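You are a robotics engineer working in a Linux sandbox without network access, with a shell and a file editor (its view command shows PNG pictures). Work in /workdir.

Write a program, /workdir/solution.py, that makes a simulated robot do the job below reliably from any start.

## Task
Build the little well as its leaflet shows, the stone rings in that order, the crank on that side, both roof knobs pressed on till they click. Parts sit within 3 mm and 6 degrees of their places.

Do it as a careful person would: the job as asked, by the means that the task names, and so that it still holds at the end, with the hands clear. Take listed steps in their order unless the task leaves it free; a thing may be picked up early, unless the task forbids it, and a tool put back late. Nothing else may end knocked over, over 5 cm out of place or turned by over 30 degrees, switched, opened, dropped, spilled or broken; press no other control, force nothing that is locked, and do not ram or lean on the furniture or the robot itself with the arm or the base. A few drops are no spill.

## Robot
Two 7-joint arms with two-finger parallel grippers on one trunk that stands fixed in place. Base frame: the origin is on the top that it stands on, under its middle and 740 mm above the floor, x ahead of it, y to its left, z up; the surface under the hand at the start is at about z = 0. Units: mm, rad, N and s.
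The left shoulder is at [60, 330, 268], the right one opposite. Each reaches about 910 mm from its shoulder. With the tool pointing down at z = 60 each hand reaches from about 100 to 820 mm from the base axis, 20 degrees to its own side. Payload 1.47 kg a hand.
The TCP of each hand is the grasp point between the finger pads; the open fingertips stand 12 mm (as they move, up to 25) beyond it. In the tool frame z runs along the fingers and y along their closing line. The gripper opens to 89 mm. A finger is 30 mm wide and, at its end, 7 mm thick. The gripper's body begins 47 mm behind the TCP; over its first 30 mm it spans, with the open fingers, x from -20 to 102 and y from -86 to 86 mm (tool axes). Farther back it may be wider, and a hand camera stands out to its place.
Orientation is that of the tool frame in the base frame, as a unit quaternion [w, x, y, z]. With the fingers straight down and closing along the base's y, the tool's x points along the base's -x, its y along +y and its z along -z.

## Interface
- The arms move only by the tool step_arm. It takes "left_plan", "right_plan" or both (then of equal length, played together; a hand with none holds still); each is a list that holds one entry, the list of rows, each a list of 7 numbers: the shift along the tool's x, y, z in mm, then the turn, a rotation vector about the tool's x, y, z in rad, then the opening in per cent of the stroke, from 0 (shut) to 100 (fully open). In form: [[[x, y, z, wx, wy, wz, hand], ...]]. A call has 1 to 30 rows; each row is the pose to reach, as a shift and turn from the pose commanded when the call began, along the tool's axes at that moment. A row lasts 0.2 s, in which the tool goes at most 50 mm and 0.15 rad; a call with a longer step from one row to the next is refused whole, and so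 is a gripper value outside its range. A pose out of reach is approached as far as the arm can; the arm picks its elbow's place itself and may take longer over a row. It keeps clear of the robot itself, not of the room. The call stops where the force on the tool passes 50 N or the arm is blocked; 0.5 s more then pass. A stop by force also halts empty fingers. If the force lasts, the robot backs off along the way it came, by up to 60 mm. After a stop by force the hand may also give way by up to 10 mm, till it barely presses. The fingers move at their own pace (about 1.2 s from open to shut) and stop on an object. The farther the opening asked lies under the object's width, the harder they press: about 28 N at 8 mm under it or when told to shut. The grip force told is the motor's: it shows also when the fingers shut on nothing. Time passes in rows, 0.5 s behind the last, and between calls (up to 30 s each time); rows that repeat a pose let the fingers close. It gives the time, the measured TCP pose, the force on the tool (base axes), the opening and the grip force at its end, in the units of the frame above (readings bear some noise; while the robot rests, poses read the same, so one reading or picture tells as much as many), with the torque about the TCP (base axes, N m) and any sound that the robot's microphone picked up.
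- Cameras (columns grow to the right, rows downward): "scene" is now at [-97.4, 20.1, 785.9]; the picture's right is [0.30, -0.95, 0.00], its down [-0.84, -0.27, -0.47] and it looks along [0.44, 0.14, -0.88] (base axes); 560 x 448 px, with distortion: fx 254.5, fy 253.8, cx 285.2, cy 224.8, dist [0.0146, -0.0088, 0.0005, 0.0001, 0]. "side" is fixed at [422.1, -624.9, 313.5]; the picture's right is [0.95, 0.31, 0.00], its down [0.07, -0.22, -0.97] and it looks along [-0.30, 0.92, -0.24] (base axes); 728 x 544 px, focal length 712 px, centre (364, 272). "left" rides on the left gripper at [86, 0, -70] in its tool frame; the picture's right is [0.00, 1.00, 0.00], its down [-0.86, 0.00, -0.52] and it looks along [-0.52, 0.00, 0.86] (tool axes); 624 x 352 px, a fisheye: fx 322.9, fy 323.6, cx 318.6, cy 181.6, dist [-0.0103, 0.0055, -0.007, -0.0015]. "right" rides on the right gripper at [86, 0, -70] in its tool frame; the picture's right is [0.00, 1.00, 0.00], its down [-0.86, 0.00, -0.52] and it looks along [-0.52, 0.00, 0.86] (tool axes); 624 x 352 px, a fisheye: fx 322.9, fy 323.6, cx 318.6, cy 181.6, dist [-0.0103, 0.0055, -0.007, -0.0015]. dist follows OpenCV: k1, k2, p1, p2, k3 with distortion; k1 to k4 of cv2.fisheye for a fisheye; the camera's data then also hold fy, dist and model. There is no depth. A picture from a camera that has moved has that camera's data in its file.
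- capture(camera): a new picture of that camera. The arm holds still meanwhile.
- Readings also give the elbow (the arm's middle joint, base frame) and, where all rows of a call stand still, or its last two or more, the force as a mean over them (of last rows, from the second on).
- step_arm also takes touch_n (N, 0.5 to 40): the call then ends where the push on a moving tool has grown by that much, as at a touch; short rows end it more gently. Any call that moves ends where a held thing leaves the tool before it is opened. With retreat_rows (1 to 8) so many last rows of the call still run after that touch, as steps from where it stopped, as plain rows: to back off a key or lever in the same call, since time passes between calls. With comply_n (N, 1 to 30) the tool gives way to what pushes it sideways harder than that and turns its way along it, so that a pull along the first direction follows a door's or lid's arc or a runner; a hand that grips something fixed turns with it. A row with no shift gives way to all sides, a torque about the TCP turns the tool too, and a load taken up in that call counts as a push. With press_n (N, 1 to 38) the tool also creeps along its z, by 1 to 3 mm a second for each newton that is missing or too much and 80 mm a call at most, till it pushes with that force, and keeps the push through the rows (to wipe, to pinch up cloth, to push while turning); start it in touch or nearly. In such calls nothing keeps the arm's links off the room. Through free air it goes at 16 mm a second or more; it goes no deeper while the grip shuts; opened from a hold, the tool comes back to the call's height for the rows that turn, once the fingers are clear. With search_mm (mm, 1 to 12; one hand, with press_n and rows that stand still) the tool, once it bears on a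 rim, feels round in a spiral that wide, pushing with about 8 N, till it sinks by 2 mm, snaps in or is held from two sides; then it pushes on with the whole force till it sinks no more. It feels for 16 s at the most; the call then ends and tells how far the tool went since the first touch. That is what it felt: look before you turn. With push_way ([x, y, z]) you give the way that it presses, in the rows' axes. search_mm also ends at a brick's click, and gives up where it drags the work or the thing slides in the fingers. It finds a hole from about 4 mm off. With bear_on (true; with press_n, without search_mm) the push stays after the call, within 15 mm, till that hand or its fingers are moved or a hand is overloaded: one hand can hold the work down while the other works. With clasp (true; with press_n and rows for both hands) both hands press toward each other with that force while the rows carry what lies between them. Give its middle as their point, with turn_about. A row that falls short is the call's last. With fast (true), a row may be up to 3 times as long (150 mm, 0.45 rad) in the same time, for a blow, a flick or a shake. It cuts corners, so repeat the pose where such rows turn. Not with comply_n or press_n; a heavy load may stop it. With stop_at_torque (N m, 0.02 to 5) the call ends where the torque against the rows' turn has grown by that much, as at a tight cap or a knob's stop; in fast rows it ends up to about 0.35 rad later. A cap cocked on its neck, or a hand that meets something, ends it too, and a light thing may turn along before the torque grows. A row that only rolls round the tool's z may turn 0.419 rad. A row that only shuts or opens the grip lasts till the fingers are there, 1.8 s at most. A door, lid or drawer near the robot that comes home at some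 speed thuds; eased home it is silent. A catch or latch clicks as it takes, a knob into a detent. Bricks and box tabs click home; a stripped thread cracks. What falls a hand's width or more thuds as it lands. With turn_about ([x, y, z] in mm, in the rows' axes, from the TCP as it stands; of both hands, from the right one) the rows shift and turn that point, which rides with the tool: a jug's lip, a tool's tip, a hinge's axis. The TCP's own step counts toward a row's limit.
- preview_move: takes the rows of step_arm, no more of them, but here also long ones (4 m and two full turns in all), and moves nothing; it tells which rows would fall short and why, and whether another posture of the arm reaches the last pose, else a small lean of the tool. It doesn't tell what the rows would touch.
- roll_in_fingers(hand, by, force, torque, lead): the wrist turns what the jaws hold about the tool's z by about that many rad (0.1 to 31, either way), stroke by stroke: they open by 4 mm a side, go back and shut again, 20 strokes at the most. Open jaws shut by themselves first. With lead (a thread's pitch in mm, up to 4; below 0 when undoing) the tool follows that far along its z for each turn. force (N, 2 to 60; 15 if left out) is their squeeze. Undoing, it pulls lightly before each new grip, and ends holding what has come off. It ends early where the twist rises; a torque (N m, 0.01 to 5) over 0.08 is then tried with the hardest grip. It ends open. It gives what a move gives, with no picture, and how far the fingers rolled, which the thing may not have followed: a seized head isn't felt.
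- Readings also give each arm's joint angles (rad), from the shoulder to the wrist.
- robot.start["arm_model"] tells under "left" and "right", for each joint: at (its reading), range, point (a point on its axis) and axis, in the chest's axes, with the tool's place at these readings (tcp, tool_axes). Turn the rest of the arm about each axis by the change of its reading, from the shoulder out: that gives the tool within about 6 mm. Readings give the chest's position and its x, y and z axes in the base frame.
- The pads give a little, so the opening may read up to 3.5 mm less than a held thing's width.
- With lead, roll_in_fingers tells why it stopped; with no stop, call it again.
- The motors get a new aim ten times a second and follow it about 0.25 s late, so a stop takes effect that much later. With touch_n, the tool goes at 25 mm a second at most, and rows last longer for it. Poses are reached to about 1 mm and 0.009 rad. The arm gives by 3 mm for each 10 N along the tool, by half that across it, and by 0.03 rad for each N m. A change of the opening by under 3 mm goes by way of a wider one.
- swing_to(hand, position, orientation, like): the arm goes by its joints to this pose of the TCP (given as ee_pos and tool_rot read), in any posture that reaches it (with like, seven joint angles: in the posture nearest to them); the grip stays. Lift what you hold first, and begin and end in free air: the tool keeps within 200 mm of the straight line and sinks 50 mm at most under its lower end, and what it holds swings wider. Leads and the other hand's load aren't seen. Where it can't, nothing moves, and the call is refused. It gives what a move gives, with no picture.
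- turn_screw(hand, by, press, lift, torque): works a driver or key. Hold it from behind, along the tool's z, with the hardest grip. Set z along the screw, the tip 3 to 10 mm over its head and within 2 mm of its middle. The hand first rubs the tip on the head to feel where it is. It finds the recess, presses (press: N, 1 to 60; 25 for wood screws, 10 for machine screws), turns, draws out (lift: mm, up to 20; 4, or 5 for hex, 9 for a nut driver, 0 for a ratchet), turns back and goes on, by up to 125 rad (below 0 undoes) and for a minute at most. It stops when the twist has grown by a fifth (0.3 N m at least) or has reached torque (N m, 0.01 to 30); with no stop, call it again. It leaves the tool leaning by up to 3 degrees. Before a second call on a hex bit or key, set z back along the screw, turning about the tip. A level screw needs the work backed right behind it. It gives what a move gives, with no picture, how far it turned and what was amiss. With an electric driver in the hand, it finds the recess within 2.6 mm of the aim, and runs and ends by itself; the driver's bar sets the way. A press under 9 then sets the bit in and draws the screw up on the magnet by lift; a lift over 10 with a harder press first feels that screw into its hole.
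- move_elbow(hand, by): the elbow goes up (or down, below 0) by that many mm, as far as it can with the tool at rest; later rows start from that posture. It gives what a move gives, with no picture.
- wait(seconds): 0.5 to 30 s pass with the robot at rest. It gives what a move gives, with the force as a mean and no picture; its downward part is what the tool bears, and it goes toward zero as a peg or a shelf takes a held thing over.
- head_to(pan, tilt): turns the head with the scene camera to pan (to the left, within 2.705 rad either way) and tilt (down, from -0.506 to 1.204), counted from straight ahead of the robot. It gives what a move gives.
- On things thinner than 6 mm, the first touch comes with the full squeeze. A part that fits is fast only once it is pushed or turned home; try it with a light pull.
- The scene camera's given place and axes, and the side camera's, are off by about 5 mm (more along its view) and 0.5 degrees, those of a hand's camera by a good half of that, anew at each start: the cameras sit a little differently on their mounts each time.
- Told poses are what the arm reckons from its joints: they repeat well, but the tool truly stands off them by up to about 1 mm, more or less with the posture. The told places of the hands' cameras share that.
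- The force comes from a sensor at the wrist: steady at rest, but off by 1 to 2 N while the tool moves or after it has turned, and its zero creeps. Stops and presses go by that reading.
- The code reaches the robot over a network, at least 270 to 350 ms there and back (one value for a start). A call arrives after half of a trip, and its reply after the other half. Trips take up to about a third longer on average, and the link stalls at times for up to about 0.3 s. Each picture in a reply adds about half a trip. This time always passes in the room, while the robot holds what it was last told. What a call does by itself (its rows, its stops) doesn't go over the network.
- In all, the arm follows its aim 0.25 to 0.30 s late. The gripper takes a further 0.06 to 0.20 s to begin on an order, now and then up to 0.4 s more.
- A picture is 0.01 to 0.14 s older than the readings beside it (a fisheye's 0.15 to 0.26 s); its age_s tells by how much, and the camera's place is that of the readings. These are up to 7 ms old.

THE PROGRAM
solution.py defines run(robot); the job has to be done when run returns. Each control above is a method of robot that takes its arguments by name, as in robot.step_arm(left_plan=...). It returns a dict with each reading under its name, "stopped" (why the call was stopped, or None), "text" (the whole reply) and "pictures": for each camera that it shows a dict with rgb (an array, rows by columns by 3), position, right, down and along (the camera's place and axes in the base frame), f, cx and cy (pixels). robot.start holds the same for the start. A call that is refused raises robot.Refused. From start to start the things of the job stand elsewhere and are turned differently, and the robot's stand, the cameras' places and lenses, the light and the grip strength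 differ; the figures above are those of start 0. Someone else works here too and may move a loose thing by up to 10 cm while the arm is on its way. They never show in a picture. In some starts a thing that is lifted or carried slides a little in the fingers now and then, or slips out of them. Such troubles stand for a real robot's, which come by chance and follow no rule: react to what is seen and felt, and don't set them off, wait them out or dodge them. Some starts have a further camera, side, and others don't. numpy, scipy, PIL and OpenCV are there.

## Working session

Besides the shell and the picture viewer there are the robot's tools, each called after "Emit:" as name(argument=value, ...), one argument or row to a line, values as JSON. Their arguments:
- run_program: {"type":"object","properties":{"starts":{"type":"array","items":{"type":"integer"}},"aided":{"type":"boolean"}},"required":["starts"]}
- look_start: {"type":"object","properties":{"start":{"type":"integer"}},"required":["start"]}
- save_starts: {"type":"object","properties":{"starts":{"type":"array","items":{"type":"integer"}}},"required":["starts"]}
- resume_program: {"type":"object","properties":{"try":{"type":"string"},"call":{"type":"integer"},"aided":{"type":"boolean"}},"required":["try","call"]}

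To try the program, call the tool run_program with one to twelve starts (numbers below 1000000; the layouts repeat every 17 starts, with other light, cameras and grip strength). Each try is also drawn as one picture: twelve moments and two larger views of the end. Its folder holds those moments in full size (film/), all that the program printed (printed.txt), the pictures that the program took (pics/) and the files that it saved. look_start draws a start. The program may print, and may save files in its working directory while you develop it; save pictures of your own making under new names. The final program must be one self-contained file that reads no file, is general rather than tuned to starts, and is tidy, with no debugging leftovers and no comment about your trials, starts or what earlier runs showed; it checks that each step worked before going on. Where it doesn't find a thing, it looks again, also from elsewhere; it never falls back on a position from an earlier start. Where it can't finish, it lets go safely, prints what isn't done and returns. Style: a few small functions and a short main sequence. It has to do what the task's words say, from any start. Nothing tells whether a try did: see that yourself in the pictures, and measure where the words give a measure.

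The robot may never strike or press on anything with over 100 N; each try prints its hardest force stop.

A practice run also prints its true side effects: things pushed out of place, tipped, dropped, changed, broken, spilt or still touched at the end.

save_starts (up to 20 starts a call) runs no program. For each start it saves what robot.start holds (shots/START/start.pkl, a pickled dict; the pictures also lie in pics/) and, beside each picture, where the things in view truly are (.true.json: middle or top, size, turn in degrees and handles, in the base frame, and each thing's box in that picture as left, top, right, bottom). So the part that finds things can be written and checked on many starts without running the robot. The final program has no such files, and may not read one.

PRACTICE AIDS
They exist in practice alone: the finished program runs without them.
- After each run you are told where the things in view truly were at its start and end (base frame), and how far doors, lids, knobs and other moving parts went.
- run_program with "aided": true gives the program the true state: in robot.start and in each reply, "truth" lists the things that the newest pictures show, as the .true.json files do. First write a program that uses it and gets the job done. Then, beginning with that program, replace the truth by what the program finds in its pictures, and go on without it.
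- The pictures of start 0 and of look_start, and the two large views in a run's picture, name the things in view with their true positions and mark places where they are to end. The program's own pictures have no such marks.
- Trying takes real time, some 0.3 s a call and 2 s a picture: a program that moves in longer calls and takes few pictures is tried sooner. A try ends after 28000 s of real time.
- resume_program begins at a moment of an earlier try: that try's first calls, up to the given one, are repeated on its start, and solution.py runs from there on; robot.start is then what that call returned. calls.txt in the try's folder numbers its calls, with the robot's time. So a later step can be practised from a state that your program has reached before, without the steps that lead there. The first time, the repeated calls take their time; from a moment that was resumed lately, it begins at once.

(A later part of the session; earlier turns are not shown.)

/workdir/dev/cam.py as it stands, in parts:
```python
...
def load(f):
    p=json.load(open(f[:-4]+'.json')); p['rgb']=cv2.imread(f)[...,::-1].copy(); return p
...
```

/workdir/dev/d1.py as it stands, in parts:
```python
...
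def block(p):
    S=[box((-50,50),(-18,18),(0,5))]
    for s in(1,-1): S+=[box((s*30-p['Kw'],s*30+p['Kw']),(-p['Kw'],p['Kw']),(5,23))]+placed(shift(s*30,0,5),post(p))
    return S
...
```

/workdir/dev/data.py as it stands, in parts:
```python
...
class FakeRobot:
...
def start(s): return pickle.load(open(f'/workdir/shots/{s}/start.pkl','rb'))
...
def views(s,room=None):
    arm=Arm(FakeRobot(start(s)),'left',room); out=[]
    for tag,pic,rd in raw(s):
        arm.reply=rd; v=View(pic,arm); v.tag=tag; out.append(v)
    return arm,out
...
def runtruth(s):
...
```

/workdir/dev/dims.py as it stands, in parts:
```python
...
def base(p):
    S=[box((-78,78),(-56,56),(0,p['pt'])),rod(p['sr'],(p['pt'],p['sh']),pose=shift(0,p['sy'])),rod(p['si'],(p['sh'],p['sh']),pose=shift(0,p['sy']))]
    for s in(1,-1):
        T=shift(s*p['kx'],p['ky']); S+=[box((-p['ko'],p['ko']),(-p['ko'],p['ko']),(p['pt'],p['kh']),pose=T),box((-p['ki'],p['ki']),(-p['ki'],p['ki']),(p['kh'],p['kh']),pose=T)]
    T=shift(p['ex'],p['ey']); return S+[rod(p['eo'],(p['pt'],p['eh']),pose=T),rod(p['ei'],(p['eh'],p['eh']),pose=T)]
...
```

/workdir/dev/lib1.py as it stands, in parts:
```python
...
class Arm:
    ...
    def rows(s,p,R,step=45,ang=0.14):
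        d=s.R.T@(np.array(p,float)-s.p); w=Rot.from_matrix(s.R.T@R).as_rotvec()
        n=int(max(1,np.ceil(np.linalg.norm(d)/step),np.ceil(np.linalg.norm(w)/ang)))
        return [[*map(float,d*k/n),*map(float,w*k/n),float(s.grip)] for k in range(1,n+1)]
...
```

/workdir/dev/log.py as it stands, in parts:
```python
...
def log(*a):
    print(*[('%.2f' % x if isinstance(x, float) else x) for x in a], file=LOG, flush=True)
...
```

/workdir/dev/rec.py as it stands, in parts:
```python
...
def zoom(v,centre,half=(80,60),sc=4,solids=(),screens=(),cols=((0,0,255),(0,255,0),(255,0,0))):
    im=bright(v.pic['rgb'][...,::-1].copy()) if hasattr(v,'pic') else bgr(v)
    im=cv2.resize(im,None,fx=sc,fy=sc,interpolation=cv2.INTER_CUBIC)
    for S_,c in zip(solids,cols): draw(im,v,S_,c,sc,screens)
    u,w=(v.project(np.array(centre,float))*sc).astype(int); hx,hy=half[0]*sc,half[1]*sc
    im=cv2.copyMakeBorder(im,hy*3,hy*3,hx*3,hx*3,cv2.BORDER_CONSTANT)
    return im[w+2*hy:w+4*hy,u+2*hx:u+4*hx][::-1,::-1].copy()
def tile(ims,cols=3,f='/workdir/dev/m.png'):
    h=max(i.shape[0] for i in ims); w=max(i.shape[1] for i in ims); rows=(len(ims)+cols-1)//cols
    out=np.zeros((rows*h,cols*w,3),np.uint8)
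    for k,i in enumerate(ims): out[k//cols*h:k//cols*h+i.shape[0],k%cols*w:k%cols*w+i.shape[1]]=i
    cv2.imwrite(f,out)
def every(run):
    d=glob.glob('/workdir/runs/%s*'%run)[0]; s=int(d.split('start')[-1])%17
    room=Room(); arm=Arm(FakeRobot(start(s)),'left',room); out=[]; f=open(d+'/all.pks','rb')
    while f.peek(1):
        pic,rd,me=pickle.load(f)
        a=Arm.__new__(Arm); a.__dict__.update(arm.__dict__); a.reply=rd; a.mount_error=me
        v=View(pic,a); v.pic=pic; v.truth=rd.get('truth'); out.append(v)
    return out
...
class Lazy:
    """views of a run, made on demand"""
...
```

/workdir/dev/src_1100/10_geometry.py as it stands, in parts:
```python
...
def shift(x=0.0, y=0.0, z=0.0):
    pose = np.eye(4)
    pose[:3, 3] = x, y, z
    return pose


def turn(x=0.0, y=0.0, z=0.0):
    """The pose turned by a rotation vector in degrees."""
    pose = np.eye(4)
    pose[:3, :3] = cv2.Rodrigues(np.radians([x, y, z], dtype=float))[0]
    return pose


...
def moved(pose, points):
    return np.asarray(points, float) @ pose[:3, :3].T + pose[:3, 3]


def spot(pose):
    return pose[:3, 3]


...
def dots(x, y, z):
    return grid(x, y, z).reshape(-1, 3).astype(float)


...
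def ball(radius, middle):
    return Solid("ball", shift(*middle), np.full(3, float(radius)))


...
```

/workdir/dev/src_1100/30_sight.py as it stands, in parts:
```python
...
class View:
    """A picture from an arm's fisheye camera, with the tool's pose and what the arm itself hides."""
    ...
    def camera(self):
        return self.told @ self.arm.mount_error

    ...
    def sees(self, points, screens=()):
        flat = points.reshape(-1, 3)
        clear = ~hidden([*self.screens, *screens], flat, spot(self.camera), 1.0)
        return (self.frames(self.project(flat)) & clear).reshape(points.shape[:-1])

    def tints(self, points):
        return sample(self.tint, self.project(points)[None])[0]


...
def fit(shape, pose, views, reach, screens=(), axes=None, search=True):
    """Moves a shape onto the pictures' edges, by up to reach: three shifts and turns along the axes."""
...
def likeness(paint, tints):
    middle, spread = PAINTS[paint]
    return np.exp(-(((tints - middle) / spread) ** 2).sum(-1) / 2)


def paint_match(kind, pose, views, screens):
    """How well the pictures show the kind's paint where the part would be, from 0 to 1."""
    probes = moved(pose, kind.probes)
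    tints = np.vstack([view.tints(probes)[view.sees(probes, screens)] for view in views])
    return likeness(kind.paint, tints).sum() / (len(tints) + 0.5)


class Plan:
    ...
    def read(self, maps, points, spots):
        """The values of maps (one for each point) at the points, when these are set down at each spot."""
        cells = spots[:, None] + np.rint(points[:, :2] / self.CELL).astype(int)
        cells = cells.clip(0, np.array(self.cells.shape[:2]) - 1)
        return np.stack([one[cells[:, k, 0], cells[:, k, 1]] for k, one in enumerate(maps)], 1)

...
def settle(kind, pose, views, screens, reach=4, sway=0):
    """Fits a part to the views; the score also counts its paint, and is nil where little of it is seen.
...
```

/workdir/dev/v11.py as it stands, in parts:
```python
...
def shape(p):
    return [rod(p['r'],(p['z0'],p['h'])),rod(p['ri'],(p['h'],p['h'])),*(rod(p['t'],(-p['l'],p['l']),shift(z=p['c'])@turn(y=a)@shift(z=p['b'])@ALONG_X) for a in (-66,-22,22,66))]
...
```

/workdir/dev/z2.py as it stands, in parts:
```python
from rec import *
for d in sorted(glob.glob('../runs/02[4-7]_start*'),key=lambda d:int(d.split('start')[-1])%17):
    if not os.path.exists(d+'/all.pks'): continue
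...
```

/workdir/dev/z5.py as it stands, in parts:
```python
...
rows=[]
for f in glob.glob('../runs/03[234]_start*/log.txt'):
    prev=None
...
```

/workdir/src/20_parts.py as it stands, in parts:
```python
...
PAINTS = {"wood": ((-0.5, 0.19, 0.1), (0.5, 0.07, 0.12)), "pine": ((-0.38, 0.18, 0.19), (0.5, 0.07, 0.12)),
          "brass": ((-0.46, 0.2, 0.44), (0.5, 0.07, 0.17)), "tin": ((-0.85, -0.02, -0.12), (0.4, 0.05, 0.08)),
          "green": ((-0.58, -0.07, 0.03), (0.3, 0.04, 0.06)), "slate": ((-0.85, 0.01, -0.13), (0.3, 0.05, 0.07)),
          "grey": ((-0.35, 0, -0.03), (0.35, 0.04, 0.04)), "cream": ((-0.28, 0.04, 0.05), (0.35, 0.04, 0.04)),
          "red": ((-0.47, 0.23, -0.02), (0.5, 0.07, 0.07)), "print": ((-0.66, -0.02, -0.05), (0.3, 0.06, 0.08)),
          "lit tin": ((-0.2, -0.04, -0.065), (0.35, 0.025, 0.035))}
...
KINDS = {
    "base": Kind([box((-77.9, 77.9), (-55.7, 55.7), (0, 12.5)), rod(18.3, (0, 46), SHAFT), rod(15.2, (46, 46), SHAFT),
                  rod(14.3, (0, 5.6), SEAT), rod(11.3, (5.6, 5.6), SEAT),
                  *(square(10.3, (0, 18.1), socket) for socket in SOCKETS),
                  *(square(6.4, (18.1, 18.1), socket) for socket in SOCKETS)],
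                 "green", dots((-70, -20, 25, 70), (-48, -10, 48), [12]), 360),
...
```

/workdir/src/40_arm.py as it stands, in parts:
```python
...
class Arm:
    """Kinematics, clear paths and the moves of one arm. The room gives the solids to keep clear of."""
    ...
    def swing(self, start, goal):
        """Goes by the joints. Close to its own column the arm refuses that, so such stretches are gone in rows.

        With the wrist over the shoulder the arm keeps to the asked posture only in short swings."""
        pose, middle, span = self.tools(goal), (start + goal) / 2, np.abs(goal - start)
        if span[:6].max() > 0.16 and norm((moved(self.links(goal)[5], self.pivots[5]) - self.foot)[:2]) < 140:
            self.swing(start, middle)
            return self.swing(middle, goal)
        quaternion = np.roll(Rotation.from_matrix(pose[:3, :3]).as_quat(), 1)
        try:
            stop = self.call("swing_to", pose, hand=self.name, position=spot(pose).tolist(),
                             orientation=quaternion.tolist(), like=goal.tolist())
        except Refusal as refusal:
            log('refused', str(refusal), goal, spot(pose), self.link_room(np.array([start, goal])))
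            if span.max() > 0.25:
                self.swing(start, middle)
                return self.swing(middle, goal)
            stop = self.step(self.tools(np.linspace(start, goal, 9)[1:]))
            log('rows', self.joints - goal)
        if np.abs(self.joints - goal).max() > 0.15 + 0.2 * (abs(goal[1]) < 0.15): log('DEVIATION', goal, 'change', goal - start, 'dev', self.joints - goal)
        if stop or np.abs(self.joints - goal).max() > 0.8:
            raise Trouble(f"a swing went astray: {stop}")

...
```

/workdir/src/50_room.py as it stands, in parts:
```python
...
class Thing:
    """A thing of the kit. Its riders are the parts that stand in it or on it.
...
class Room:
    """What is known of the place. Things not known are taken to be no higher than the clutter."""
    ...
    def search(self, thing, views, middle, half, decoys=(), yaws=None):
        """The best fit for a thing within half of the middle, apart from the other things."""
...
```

```bash
cd /workdir; sed -i 's/if span\[:6\].max() > 0.16 and norm((moved(self.links(goal)\[5\], self.pivots\[5\]) - self.foot)\[:2\]) < 140:/if span[:6].max() > 0.2 and norm((moved(self.links(goal)[5], self.pivots[5]) - self.foot)[:2]) < 130:/' src/40_arm.py; ./build.sh dev/log.py; ./lg.sh 027_start147 170 | head -60; cd dev; cat > z6.py <<'P'
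from rec import *
L=Lazy('027_start147'); ims=[]
P=shift(242,15,0)
for k in range(len(L)):
    v=L[k]
    if v.sees(moved(P,[(0,0,20)]))[0] and norm(spot(v.camera)-spot(P))<420:
        K=KINDS['pail']; f=settle(K,P@turn(z=-59),[v],())
        g=fit(K.shape,P@turn(z=-59),[v],(4,4,0,0,0,20))
        print(k,spot(v.camera),'score %.2f edge %.2f'%(f.score,g.score),'paint %.2f'%paint_match(K,g.pose,[v],()),v.tints(moved(g.pose,K.probes)).mean(0),'noise %.4f'%v.noise,spot(g.pose))
        ims.append(zoom(v,(242,15,12),(28,28),5))
tile(ims[:24],6)
P
python3 z6.py
```

```text
hunch block 0 0.21 [271.13 327.09   0.     0.     0.     4.25]
above 0.29 [271.68 327.72   0.     0.     0.     3.56]
find block [True] 0 0.29 [271.68 327.72   0.     0.     0.     3.56]
find roof [True] 0 0.34 [224.13 428.31   0.     0.     0.   163.23]
find beam [True] 0 0.42 [437.98 310.14   0.     0.     0.   175.69]
find windlass [True] 0 0.26 [422.89 218.87   0.     0.     0.   -60.66]
find red ring [True] 0 0.43 [39.64 94.    0.    0.    0.    0.  ]
find cream ring [True] 0 0.40 [161.09 195.28   0.     0.     0.     0.  ]
find grey ring [True] 0 0.47 [360.17 -66.46   0.     0.     0.     0.  ]
find grey ring [True] 0 0.43 [336.52  53.63   0.     0.     0.     0.  ]
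find knob [True] 0 0.47 [192.65  96.94   0.     0.     0.     0.  ]
find knob [True] 0 0.43 [402.62  16.91   0.     0.     0.     0.  ]
hunch pail 0 0.19 [241.8   15.39   0.     0.     0.   111.37]
above 0.22 [242.14  15.28   0.     0.     0.    44.82]
find pail [True] 0 0.22 [242.14  15.28   0.     0.     0.    44.82]
find pail [True] 1 0.09 [ 77.52 521.04   0.     0.     0.   115.28]
find pail [True] 2 0.09 [154.02 396.99   0.     0.     0.    49.1 ]
hunch pail 3 0.12 [155.32 413.03   0.     0.     0.   170.37]
above 0.14 [268.62 381.65   0.     0.     0.    11.15]
find pail [True] 3 0.14 [268.62 381.65   0.     0.     0.    11.15]
find pail [True] 4 0.08 [311.07 228.48   0.     0.     0.   177.12]
find pail [True] 5 0.11 [267.79 388.87   0.     0.     0.    46.96]
find pail [True] 6 0.12 [340.55  45.98   0.     0.     0.    91.99]
hunch pail 7 0.12 [ 223.04 -174.87    0.      0.      0.    174.92]
above 0.10 [ 227.46 -221.29    0.      0.      0.     26.78]
find pail [True] 7 0.10 [ 227.46 -221.29    0.      0.      0.     26.78]
hunch pail 0 0.18 [244.55  17.8    0.     0.     0.    51.52]
above 0.19 [242.8   15.04   0.     0.     0.    35.72]
find pail [True] 0 0.19 [242.8   15.04   0.     0.     0.    35.72]
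find pail [True] 1 0.12 [163.55 407.4    0.     0.     0.   171.23]
find pail [True] 2 0.09 [161.31 415.31   0.     0.     0.    44.04]
find pail [True] 3 0.10 [296.41 537.49   0.     0.     0.    79.63]
find pail [True] 4 0.11 [153.68 393.95   0.     0.     0.   177.12]
hunch pail 5 0.12 [184.72 472.95   0.     0.     0.   175.31]
above 0.12 [285.93 440.78   0.     0.     0.    38.07]
find pail [True] 5 0.12 [285.93 440.78   0.     0.     0.    38.07]
hunch pail 6 0.15 [372.26 -60.3    0.     0.     0.   106.65]
above 0.12 [ 441.15 -194.01    0.      0.      0.     52.99]
find pail [True] 6 0.12 [ 441.15 -194.01    0.      0.      0.     52.99]
hunch pail 7 0.16 [ -70.18 -182.75    0.      0.      0.     85.71]
refused the robot refused a move: it found no way there; nothing moved [ 1.28 -0.11  0.3   2.44  1.15  0.57 -1.37] [  -6.65 -151.29  187.97] [51.99 49.47]
refused the robot refused a move: it found no way there; nothing moved [ 1.28 -0.11  0.3   2.44  1.15  0.57 -1.37] [  -6.65 -151.29  187.97] [106.61  49.47]
refused the robot refused a move: it found no way there; nothing moved [ 1.28 -0.11  0.3   2.44  1.15  0.57 -1.37] [  -6.65 -151.29  187.97] [81.19 49.47]
FAILED a move fell short
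END 245.60 105.22
4 [159.3  53.1 341.3] score 0.19 edge 0.32 paint 0.34 [-0.56  0.01 -0.09] noise 0.0120 [239.81  19.27   0.  ]
5 [397.9  53.6 301. ] score 0.16 edge 0.28 paint 0.29 [-0.78  0.03 -0.1 ] noise 0.0134 [244.53  18.66   0.  ]
8 [376.7 203.2 184.4] score 0.19 edge 0.37 paint 0.33 [-0.71  0.03 -0.11] noise 0.0143 [243.35  16.11   0.  ]
9 [290.2 289.8 184. ] score 0.16 edge 0.34 paint 0.23 [-0.42 -0.   -0.07] noise 0.0154 [245.56  15.47   0.  ]
10 [284.12 -47.85 295.88] score 0.21 edge 0.26 paint 0.64 [-0.75  0.01 -0.11] noise 0.0113 [244.23  16.41   0.  ]
11 [147.16 229.24 302.46] score 0.18 edge 0.28 paint 0.42 [-0.81  0.04 -0.08] noise 0.0140 [242.37  14.84   0.  ]
17 [422.48 198.04 314.17] score 0.24 edge 0.35 paint 0.47 [-0.7   0.02 -0.11] noise 0.0141 [243.93  17.67   0.  ]
18 [157.96   6.51 274.37] score 0.22 edge 0.31 paint 0.49 [-0.71  0.   -0.08] noise 0.0110 [243.69  14.22   0.  ]
20 [422.69   8.96 314.57] score 0.19 edge 0.33 paint 0.34 [-0.84  0.04 -0.11] noise 0.0119 [245.03  15.83   0.  ]
21 [286.72 -45.86 296.09] score 0.16 edge 0.21 paint 0.58 [-0.7   0.01 -0.09] noise 0.0122 [243.63  12.69   0.  ]
25 [121.37 136.36 263.79] score 0.15 edge 0.34 paint 0.20 [-0.88  0.07 -0.13] noise 0.0129 [242.33  14.83   0.  ]
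29 [377.49 -57.35 305.97] score 0.20 edge 0.32 paint 0.41 [-0.82  0.03 -0.09] noise 0.0133 [242.4   18.46   0.  ]
30 [203.19 -61.33 302.71] score 0.22 edge 0.36 paint 0.37 [-0.47 -0.01 -0.09] noise 0.0123 [243.35  13.56   0.  ]
```

View /workdir/dev/m.png

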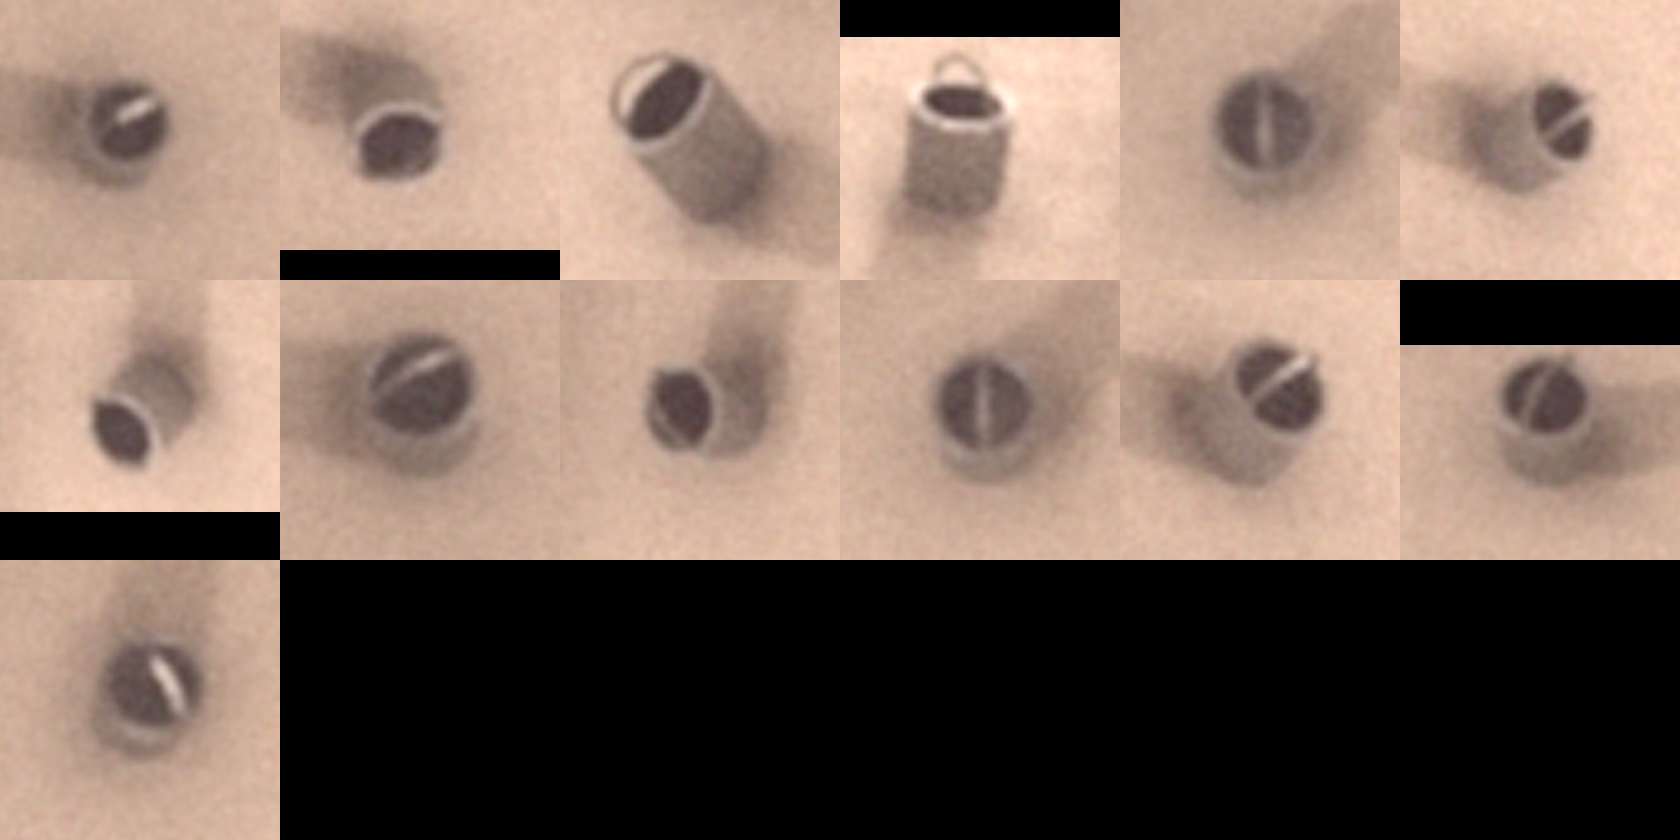

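```bash
cd /workdir/dev; cat > z7.py <<'P'
from rec import *
import re
names=['block','roof','beam','windlass','red ring','cream ring','grey ring','knob','pail']
print('run noise |',names,'| min look, min between, min hold, min check, base')
out=[]
for d in sorted(glob.glob('../runs/02[4-7]_start*')):
    if not os.path.exists(d+'/all.pks'): continue
    t=open(d+'/log.txt').read(); sv=t.split('== STEP')[0]
    if 'find roof' not in sv: continue
    f=open(d+'/all.pks','rb'); pic,rd,me=pickle.load(f)
    a=Arm(FakeRobot(start(0)),'left',None); a.reply=rd; v=View(pic,a)
    first=[]
    for n in names:
        m=re.findall(r'(?:hunch %s 0|find %s \[[^\]]*\] 0) (\d\.\d+)'%(n,n),sv); first.append(min(map(float,m)) if m else 0)
    def lo(p):
        m=re.findall(p,t,re.M); m=[x if isinstance(x,tuple) else (x,'') for x in m]
        m=sorted((float(x[-1] if x[1] and x[1][0]=='0' else x[0]),x[0] if x[1] and x[1][0]=='0' else '') for x in m if float(x[-1] if x[1] and x[1][0]=='0' else x[0])>0.17); return ' '.join('%.2f%s'%(s,n[:4]) for s,n in m[:2])
    b=[float(x) for x in re.findall(r'^base (\d\.\d+)',t,re.M)]
    out.append((np.mean(first),'%s %.4f | %s | %s | %s | %s | %s | %.2f'%(d[8:].replace('start',''),v.noise,' '.join('%.2f'%x for x in first),lo(r'^look ([a-z ]+) (\d\.\d+)'),lo(r'^between (\d\.\d+)'),lo(r'^hold firm (\d\.\d+)'),lo(r'^check (\d\.\d+)'),np.median(b) if b else 0)))
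for _,s in sorted(out): print(s)
P
python3 z7.py
```

```text
run noise | ['block', 'roof', 'beam', 'windlass', 'red ring', 'cream ring', 'grey ring', 'knob', 'pail'] | min look, min between, min hold, min check, base
025_68 0.0089 | 0.00 0.00 0.00 0.00 0.00 0.00 0.00 0.00 0.00 | 0.42pail 0.44grey | 0.40 0.48 | 0.41 0.43 | 0.44 0.50 | 0.54
025_69 0.0090 | 0.00 0.00 0.00 0.00 0.00 0.00 0.00 0.00 0.00 | 0.24pail 0.29knob | 0.39 0.42 | 0.22 0.30 | 0.42 0.45 | 0.50
025_71 0.0105 | 0.00 0.00 0.00 0.00 0.00 0.00 0.00 0.00 0.00 | 0.42grey 0.52grey | 0.45 0.47 | 0.39 0.46 |  | 0.00
025_72 0.0082 | 0.00 0.00 0.00 0.00 0.00 0.00 0.00 0.00 0.00 | 0.26knob 0.26knob | 0.25 0.32 | 0.26 0.26 | 0.20 0.50 | 0.56
025_73 0.0085 | 0.00 0.00 0.00 0.00 0.00 0.00 0.00 0.00 0.00 | 0.46crea 0.46post | 0.46 0.48 | 0.22 0.25 | 0.53 | 0.58
025_75 0.0076 | 0.00 0.00 0.00 0.00 0.00 0.00 0.00 0.00 0.00 | 0.23pail 0.48crea | 0.47 0.50 | 0.33 0.47 | 0.45 0.53 | 0.56
025_77 0.0129 | 0.00 0.00 0.00 0.00 0.00 0.00 0.00 0.00 0.00 | 0.18pail 0.35pail | 0.36 0.41 | 0.40 0.40 | 0.44 0.45 | 0.55
025_78 0.0063 | 0.00 0.00 0.00 0.00 0.00 0.00 0.00 0.00 0.00 | 0.31knob 0.40knob | 0.33 0.38 | 0.20 0.21 | 0.26 0.45 | 0.56
025_80 0.0099 | 0.00 0.00 0.00 0.00 0.00 0.00 0.00 0.00 0.00 | 0.44post 0.48grey | 0.37 0.52 | 0.52 0.53 | 0.63 0.73 | 0.68
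025_70 0.0099 | 0.22 0.00 0.00 0.00 0.00 0.00 0.00 0.00 0.00 | 0.34pail 0.39pail | 0.20 0.21 | 0.47 0.48 | 0.49 0.50 | 0.58
025_83 0.0118 | 0.22 0.00 0.00 0.00 0.00 0.00 0.00 0.00 0.00 | 0.25knob 0.29wind | 0.31 0.36 | 0.23 0.33 | 0.28 0.44 | 0.56
025_76 0.0068 | 0.23 0.00 0.00 0.00 0.00 0.00 0.00 0.00 0.24 | 0.24knob 0.29knob | 0.22 0.35 | 0.19 0.19 | 0.46 0.46 | 0.56
027_147 0.0150 | 0.21 0.34 0.42 0.26 0.43 0.40 0.43 0.43 0.18 |  |  |  |  | 0.00
026_90 0.0087 | 0.21 0.39 0.46 0.31 0.44 0.48 0.44 0.37 0.23 | 0.28pail 0.29pail | 0.41 0.44 | 0.31 0.33 | 0.43 0.44 | 0.50
026_86 0.0155 | 0.23 0.37 0.53 0.28 0.50 0.48 0.36 0.39 0.26 | 0.18pail 0.30red  | 0.35 0.35 | 0.32 0.35 | 0.34 0.36 | 0.49
027_138 0.0060 | 0.27 0.39 0.43 0.33 0.49 0.44 0.51 0.40 0.32 | 0.35wind 0.37pail | 0.45 0.46 | 0.37 0.39 | 0.41 0.49 | 0.57
027_148 0.0108 | 0.29 0.42 0.51 0.38 0.49 0.44 0.40 0.45 0.23 | 0.29pail 0.32grey | 0.33 0.38 | 0.30 0.36 | 0.40 0.40 | 0.52
026_99 0.0106 | 0.25 0.48 0.46 0.35 0.53 0.45 0.42 0.45 0.23 | 0.39crea 0.50grey | 0.52 | 0.44 | 0.47 | 0.48
026_85 0.0067 | 0.25 0.34 0.46 0.32 0.52 0.51 0.48 0.47 0.28 | 0.25post 0.33pail | 0.39 0.42 | 0.48 0.50 | 0.45 0.51 | 0.57
026_98 0.0113 | 0.23 0.44 0.51 0.34 0.52 0.45 0.42 0.48 0.26 | 0.18pail 0.29post | 0.38 0.38 | 0.37 0.38 | 0.41 0.44 | 0.50
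026_97 0.0133 | 0.28 0.44 0.46 0.35 0.48 0.46 0.45 0.48 0.28 | 0.28wind 0.30pail | 0.42 0.42 | 0.26 0.29 | 0.46 0.47 | 0.56
026_134 0.0108 | 0.24 0.46 0.53 0.36 0.47 0.45 0.47 0.45 0.28 | 0.32roof 0.33pail | 0.38 0.41 | 0.42 0.48 | 0.43 0.49 | 0.58
027_150 0.0087 | 0.19 0.54 0.48 0.32 0.53 0.50 0.51 0.51 0.22 | 0.30pail 0.39wind | 0.40 0.41 | 0.37 0.39 | 0.40 0.43 | 0.56
027_143 0.0094 | 0.29 0.50 0.43 0.34 0.53 0.47 0.46 0.55 0.26 | 0.30pail 0.31pail | 0.38 0.42 | 0.35 0.39 | 0.38 0.41 | 0.46
027_140 0.0083 | 0.23 0.40 0.52 0.39 0.54 0.52 0.51 0.48 0.25 | 0.20grey 0.30pail | 0.39 0.43 | 0.39 0.41 | 0.41 0.45 | 0.51
026_87 0.0141 | 0.30 0.45 0.48 0.36 0.47 0.48 0.59 0.54 0.32 | 0.30pail 0.36post | 0.41 0.43 | 0.39 0.41 | 0.37 0.46 | 0.53
027_141 0.0114 | 0.35 0.46 0.55 0.37 0.57 0.48 0.47 0.51 0.24 | 0.37roof 0.42crea | 0.46 0.46 | 0.40 0.41 | 0.44 0.45 | 0.54
027_152 0.0083 | 0.30 0.50 0.51 0.34 0.52 0.52 0.54 0.52 0.30 | 0.32pail 0.33pail | 0.36 0.43 | 0.39 0.39 | 0.39 0.43 | 0.48
026_96 0.0100 | 0.28 0.44 0.52 0.39 0.53 0.51 0.55 0.56 0.31 | 0.20pail 0.35pail | 0.39 0.44 | 0.36 0.37 | 0.41 0.43 | 0.55
027_137 0.0089 | 0.20 0.52 0.61 0.37 0.59 0.57 0.48 0.45 0.32 | 0.43post 0.44roof | 0.29 0.40 | 0.31 0.34 | 0.42 0.47 | 0.54
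027_136 0.0083 | 0.30 0.51 0.45 0.38 0.60 0.54 0.57 0.47 0.32 | 0.25pail 0.31pail | 0.44 0.45 | 0.45 0.45 | 0.49 0.53 | 0.58
026_92 0.0076 | 0.33 0.57 0.42 0.34 0.62 0.53 0.53 0.56 0.32 | 0.39pail 0.47post | 0.42 0.46 | 0.41 0.46 | 0.47 0.53 | 0.58
026_89 0.0068 | 0.32 0.53 0.50 0.43 0.57 0.59 0.61 0.52 0.34 | 0.33pail 0.36pail | 0.44 0.45 | 0.47 0.48 | 0.49 0.50 | 0.60
027_149 0.0069 | 0.37 0.51 0.62 0.44 0.59 0.55 0.52 0.56 0.28 | 0.26pail 0.42post | 0.44 0.45 | 0.46 0.50 | 0.45 0.47 | 0.56
026_94 0.0069 | 0.28 0.56 0.67 0.45 0.66 0.63 0.65 0.52 0.31 | 0.36knob 0.37pail | 0.46 0.47 | 0.47 0.47 | 0.49 0.53 | 0.62
```

```bash
cd /workdir/dev; export OMP_NUM_THREADS=1 OPENBLAS_NUM_THREADS=1; cat > z8.py <<'P'
from rec import *
# tints in the pail's mouth, near and far views, all runs
out=[]
for d in sorted(glob.glob('../runs/02[67]_start*')):
    if not os.path.exists(d+'/all.pks') or os.path.getsize(d+'/all.pks')<1e6: continue
    n=int(d.split('start')[-1])%17; T=runtruth(n)['pail'][0]
    f=open(d+'/all.pks','rb'); raws=[]
    while f.peek(1) and len(raws)<45: raws.append(pickle.load(f))
    me=raws[-1][2]; arm=Arm(FakeRobot(start(n)),'left',Room()); rows=[]
    for pic,rd,_ in raws:
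        t=[x for x in rd.get('truth') or [] if x['name']=='toy pail']
        if not t or abs(t[0]['centre'][2]-17)>1 or t[0]['tilt']>2: continue
        P=shift(*t[0]['centre'][:2])@turn(z=t[0]['yaw'])
        a=Arm.__new__(Arm); a.__dict__.update(arm.__dict__); a.reply=rd; a.mount_error=me; v=View(pic,a)
        far=norm(spot(v.camera)-spot(P))
        if far>420 or not v.sees(moved(P,dots((-9,9),(-9,9),[22]))).all(): continue
        g=fit(KINDS['pail'].shape,P,[v],(3,3,0,0,0,3))
        pr=dots(np.arange(-6,6.1,1.5),np.arange(-6,6.1,1.5),[22]); pr=pr[norm(pr[:,:2],axis=1)<6.1]
        rows.append((far,g.score,v.tints(moved(g.pose,pr)),v.tints(moved(g.pose,KINDS['pail'].probes))))
    if rows:
        t=np.vstack([r[2] for r in rows]); print(d[8:],len(rows),'edge %.2f'%np.mean([r[1] for r in rows]),'median',np.median(t,0),'mad',1.48*np.median(abs(t-np.median(t,0)),0),'like %.2f'%likeness('tin',np.vstack([r[3] for r in rows])).mean(),flush=True); out.append((d,rows))
pickle.dump(out,open('cache_pail.pkl','wb'))
P
python3 z8.py
```

```text
026_start134 15 edge 0.42 median [-0.86 -0.01 -0.13] mad [0.17 0.02 0.03] like 0.73
026_start85 7 edge 0.38 median [-0.84 -0.01 -0.15] mad [0.09 0.02 0.04] like 0.76
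026_start86 9 edge 0.36 median [-0.79  0.01 -0.14] mad [0.18 0.03 0.04] like 0.63
026_start87 9 edge 0.41 median [-0.95 -0.   -0.14] mad [0.17 0.03 0.03] like 0.63
026_start89 9 edge 0.46 median [-0.78 -0.02 -0.11] mad [0.31 0.01 0.05] like 0.67
026_start90 12 edge 0.37 median [-0.78 -0.01 -0.13] mad [0.17 0.02 0.04] like 0.65
026_start92 4 edge 0.49 median [-0.99 -0.02 -0.17] mad [0.16 0.01 0.02] like 0.65
026_start94 6 edge 0.43 median [-0.82 -0.02 -0.15] mad [0.16 0.01 0.03] like 0.79
026_start96 11 edge 0.46 median [-0.88 -0.01 -0.14] mad [0.11 0.02 0.02] like 0.77
026_start97 8 edge 0.43 median [-1.05 -0.03 -0.12] mad [0.19 0.02 0.04] like 0.68
026_start98 6 edge 0.33 median [-0.9  -0.03 -0.15] mad [0.1  0.02 0.03] like 0.70
026_start99 10 edge 0.35 median [-0.83 -0.01 -0.13] mad [0.19 0.02 0.04] like 0.81
027_start136 13 edge 0.43 median [-0.97  0.02 -0.11] mad [0.14 0.02 0.01] like 0.66
027_start137 8 edge 0.45 median [-0.83 -0.01 -0.14] mad [0.11 0.02 0.04] like 0.75
027_start138 7 edge 0.43 median [-0.98 -0.02 -0.14] mad [0.22 0.02 0.03] like 0.73
027_start140 10 edge 0.36 median [-0.97  0.01 -0.16] mad [0.06 0.01 0.03] like 0.67
027_start141 20 edge 0.44 median [-0.9   0.   -0.13] mad [0.15 0.03 0.04] like 0.63
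027_start143 6 edge 0.39 median [-0.95 -0.   -0.16] mad [0.12 0.02 0.02] like 0.70
027_start147 12 edge 0.32 median [-0.81  0.03 -0.1 ] mad [0.16 0.04 0.03] like 0.46
027_start148 5 edge 0.39 median [-0.97 -0.   -0.13] mad [0.07 0.02 0.03] like 0.75
027_start149 13 edge 0.44 median [-0.84 -0.   -0.13] mad [0.1  0.02 0.01] like 0.77
027_start150 8 edge 0.35 median [-1.04  0.   -0.12] mad [0.24 0.02 0.03] like 0.70
027_start152 8 edge 0.42 median [-0.96  0.   -0.15] mad [0.08 0.01 0.01] like 0.76
```

```bash
cd /workdir/dev; export OMP_NUM_THREADS=1 OPENBLAS_NUM_THREADS=1; cat > z9.py <<'P'
from rec import *
S.log=lambda *a:None
K0=KINDS['pail']; ring8=np.array([spot(turn(z=a)@shift(4.5,0,22)) for a in range(22,360,45)])
S.PAINTS['tin2']=((-0.88,0,-0.13),(0.45,0.065,0.085))
V=[K0,K0._replace(paint='tin2',probes=ring8),K0._replace(paint='tin2',probes=ring8,shape=K0.shape[:2])]
ds=sorted(glob.glob('../runs/02[67]_start*'))[int(sys.argv[1])::2]
for d in ds:
    if not os.path.exists(d+'/all.pks') or os.path.getsize(d+'/all.pks')<1e6: continue
    n=int(d.split('start')[-1])%17; T=runtruth(n)
    f=open(d+'/all.pks','rb'); raws=[]
    while f.peek(1) and len(raws)<(31 if '147' in d else 13): raws.append(pickle.load(f))
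    me=raws[-1][2]; room=Room(); arm=Arm(FakeRobot(start(n)),'left',room); views=[]
    room.base.pose,room.leaflet.pose,room.block.pose=T['base'][0],T['leaflet'][0],T['block'][0]
    room.parts=[Thing(k,P) for k in T if k not in('block','base','leaflet','pail') for P in T[k]]
    for pic,rd,_ in raws:
        a=Arm.__new__(Arm); a.__dict__.update(arm.__dict__); a.reply=rd; a.mount_error=me; v=View(pic,a)
        if v.camera[2,2]<-0.9 and spot(v.camera)[2]>200: views.append(v)
    P=spot(T['pail'][0]); s=''
    for K in V:
        th=Thing('pail'); th.kind=K; b=spot(room.base.pose)
        true=room.search(th,views[:6],P,(20,20)).score; false=room.search(th,views[:6],b,(300,320),[ball(25,P+(0,0,15))]).score
        one=[room.search(th,[v],P,(20,20)).score for v in views if v.sees(P+dots((-9,9),(-9,9),[22])).all() and norm(spot(v.camera)-P)<360]
        f1=[room.search(th,[v],b,(300,320),[ball(25,P+(0,0,15))]).score for v in views[2:]]
        s+=' | multi %.2f/%.2f one min %.2f mean %.2f / %.2f'%(true,false,min(one or [9]),np.mean(one or [9]),max(f1))
    print(d[8:].replace('start',''),s,flush=True)
P
(python3 z9.py 0 > z9a.txt & python3 z9.py 1 > z9b.txt; wait); cat z9a.txt z9b.txt
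```

```text
026_134  | multi 0.28/0.12 one min 0.26 mean 0.26 / 0.20 | multi 0.30/0.13 one min 0.26 mean 0.26 / 0.26 | multi 0.43/0.20 one min 0.36 mean 0.36 / 0.29
026_86  | multi 0.27/0.12 one min 0.28 mean 0.28 / 0.25 | multi 0.29/0.14 one min 0.27 mean 0.27 / 0.21 | multi 0.40/0.18 one min 0.35 mean 0.35 / 0.31
026_89  | multi 0.34/0.13 one min 0.31 mean 0.31 / 0.24 | multi 0.36/0.18 one min 0.38 mean 0.38 / 0.27 | multi 0.47/0.18 one min 0.47 mean 0.47 / 0.37
026_92  | multi 0.32/0.15 one min 0.30 mean 0.30 / 0.17 | multi 0.32/0.15 one min 0.32 mean 0.32 / 0.19 | multi 0.40/0.21 one min 0.40 mean 0.40 / 0.32
026_96  | multi 0.31/0.13 one min 0.26 mean 0.26 / 0.21 | multi 0.30/0.13 one min 0.23 mean 0.23 / 0.22 | multi 0.45/0.17 one min 0.36 mean 0.36 / 0.29
026_98  | multi 0.27/0.12 one min 0.26 mean 0.26 / 0.22 | multi 0.27/0.17 one min 0.27 mean 0.27 / 0.24 | multi 0.40/0.19 one min 0.33 mean 0.33 / 0.34
027_136  | multi 0.32/0.12 one min 0.31 mean 0.31 / 0.17 | multi 0.33/0.15 one min 0.32 mean 0.32 / 0.21 | multi 0.40/0.16 one min 0.42 mean 0.42 / 0.24
027_138  | multi 0.33/0.13 one min 0.32 mean 0.32 / 0.20 | multi 0.33/0.14 one min 0.29 mean 0.29 / 0.27 | multi 0.45/0.20 one min 0.34 mean 0.34 / 0.41
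027_141  | multi 0.24/0.12 one min 0.21 mean 0.25 / 0.18 | multi 0.26/0.13 one min 0.23 mean 0.26 / 0.21 | multi 0.39/0.16 one min 0.31 mean 0.34 / 0.30
027_147  | multi 0.20/0.08 one min 0.18 mean 0.20 / 0.14 | multi 0.22/0.10 one min 0.22 mean 0.24 / 0.19 | multi 0.33/0.15 one min 0.26 mean 0.33 / 0.26
027_149  | multi 0.29/0.11 one min 0.27 mean 0.27 / 0.19 | multi 0.30/0.12 one min 0.31 mean 0.31 / 0.27 | multi 0.43/0.18 one min 0.37 mean 0.37 / 0.31
026_85  | multi 0.28/0.12 one min 0.28 mean 0.28 / 0.23 | multi 0.29/0.13 one min 0.30 mean 0.30 / 0.25 | multi 0.39/0.19 one min 0.33 mean 0.33 / 0.32
026_87  | multi 0.33/0.14 one min 0.25 mean 0.25 / 0.18 | multi 0.33/0.19 one min 0.28 mean 0.28 / 0.25 | multi 0.46/0.25 one min 0.32 mean 0.32 / 0.30
026_90  | multi 0.23/0.14 one min 0.22 mean 0.24 / 0.21 | multi 0.22/0.16 one min 0.23 mean 0.26 / 0.24 | multi 0.36/0.26 one min 0.31 mean 0.33 / 0.33
026_94  | multi 0.31/0.15 one min 0.29 mean 0.29 / 0.31 | multi 0.29/0.16 one min 0.28 mean 0.28 / 0.34 | multi 0.44/0.26 one min 0.35 mean 0.35 / 0.36
026_97  | multi 0.28/0.13 one min 9.00 mean 9.00 / 0.23 | multi 0.28/0.14 one min 9.00 mean 9.00 / 0.23 | multi 0.40/0.19 one min 9.00 mean 9.00 / 0.27
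026_99  | multi 0.25/0.13 one min 0.21 mean 0.23 / 0.22 | multi 0.26/0.16 one min 0.21 mean 0.24 / 0.25 | multi 0.38/0.19 one min 0.36 mean 0.39 / 0.28
027_137  | multi 0.33/0.15 one min 9.00 mean 9.00 / 0.26 | multi 0.33/0.16 one min 9.00 mean 9.00 / 0.23 | multi 0.45/0.19 one min 9.00 mean 9.00 / 0.39
027_140  | multi 0.25/0.14 one min 0.31 mean 0.31 / 0.20 | multi 0.27/0.16 one min 0.33 mean 0.33 / 0.23 | multi 0.37/0.21 one min 0.40 mean 0.40 / 0.34
027_143  | multi 0.26/0.13 one min 0.24 mean 0.24 / 0.15 | multi 0.26/0.14 one min 0.23 mean 0.23 / 0.18 | multi 0.37/0.16 one min 0.34 mean 0.34 / 0.28
027_148  | multi 0.21/0.10 one min 0.27 mean 0.27 / 0.19 | multi 0.25/0.12 one min 0.24 mean 0.24 / 0.21 | multi 0.35/0.29 one min 0.38 mean 0.38 / 0.31
027_150  | multi 0.24/0.11 one min 0.22 mean 0.23 / 0.17 | multi 0.25/0.13 one min 0.22 mean 0.23 / 0.24 | multi 0.34/0.18 one min 0.37 mean 0.38 / 0.31
027_152  | multi 0.27/0.13 one min 9.00 mean 9.00 / 0.19 | multi 0.31/0.14 one min 9.00 mean 9.00 / 0.25 | multi 0.37/0.21 one min 9.00 mean 9.00 / 0.29
```

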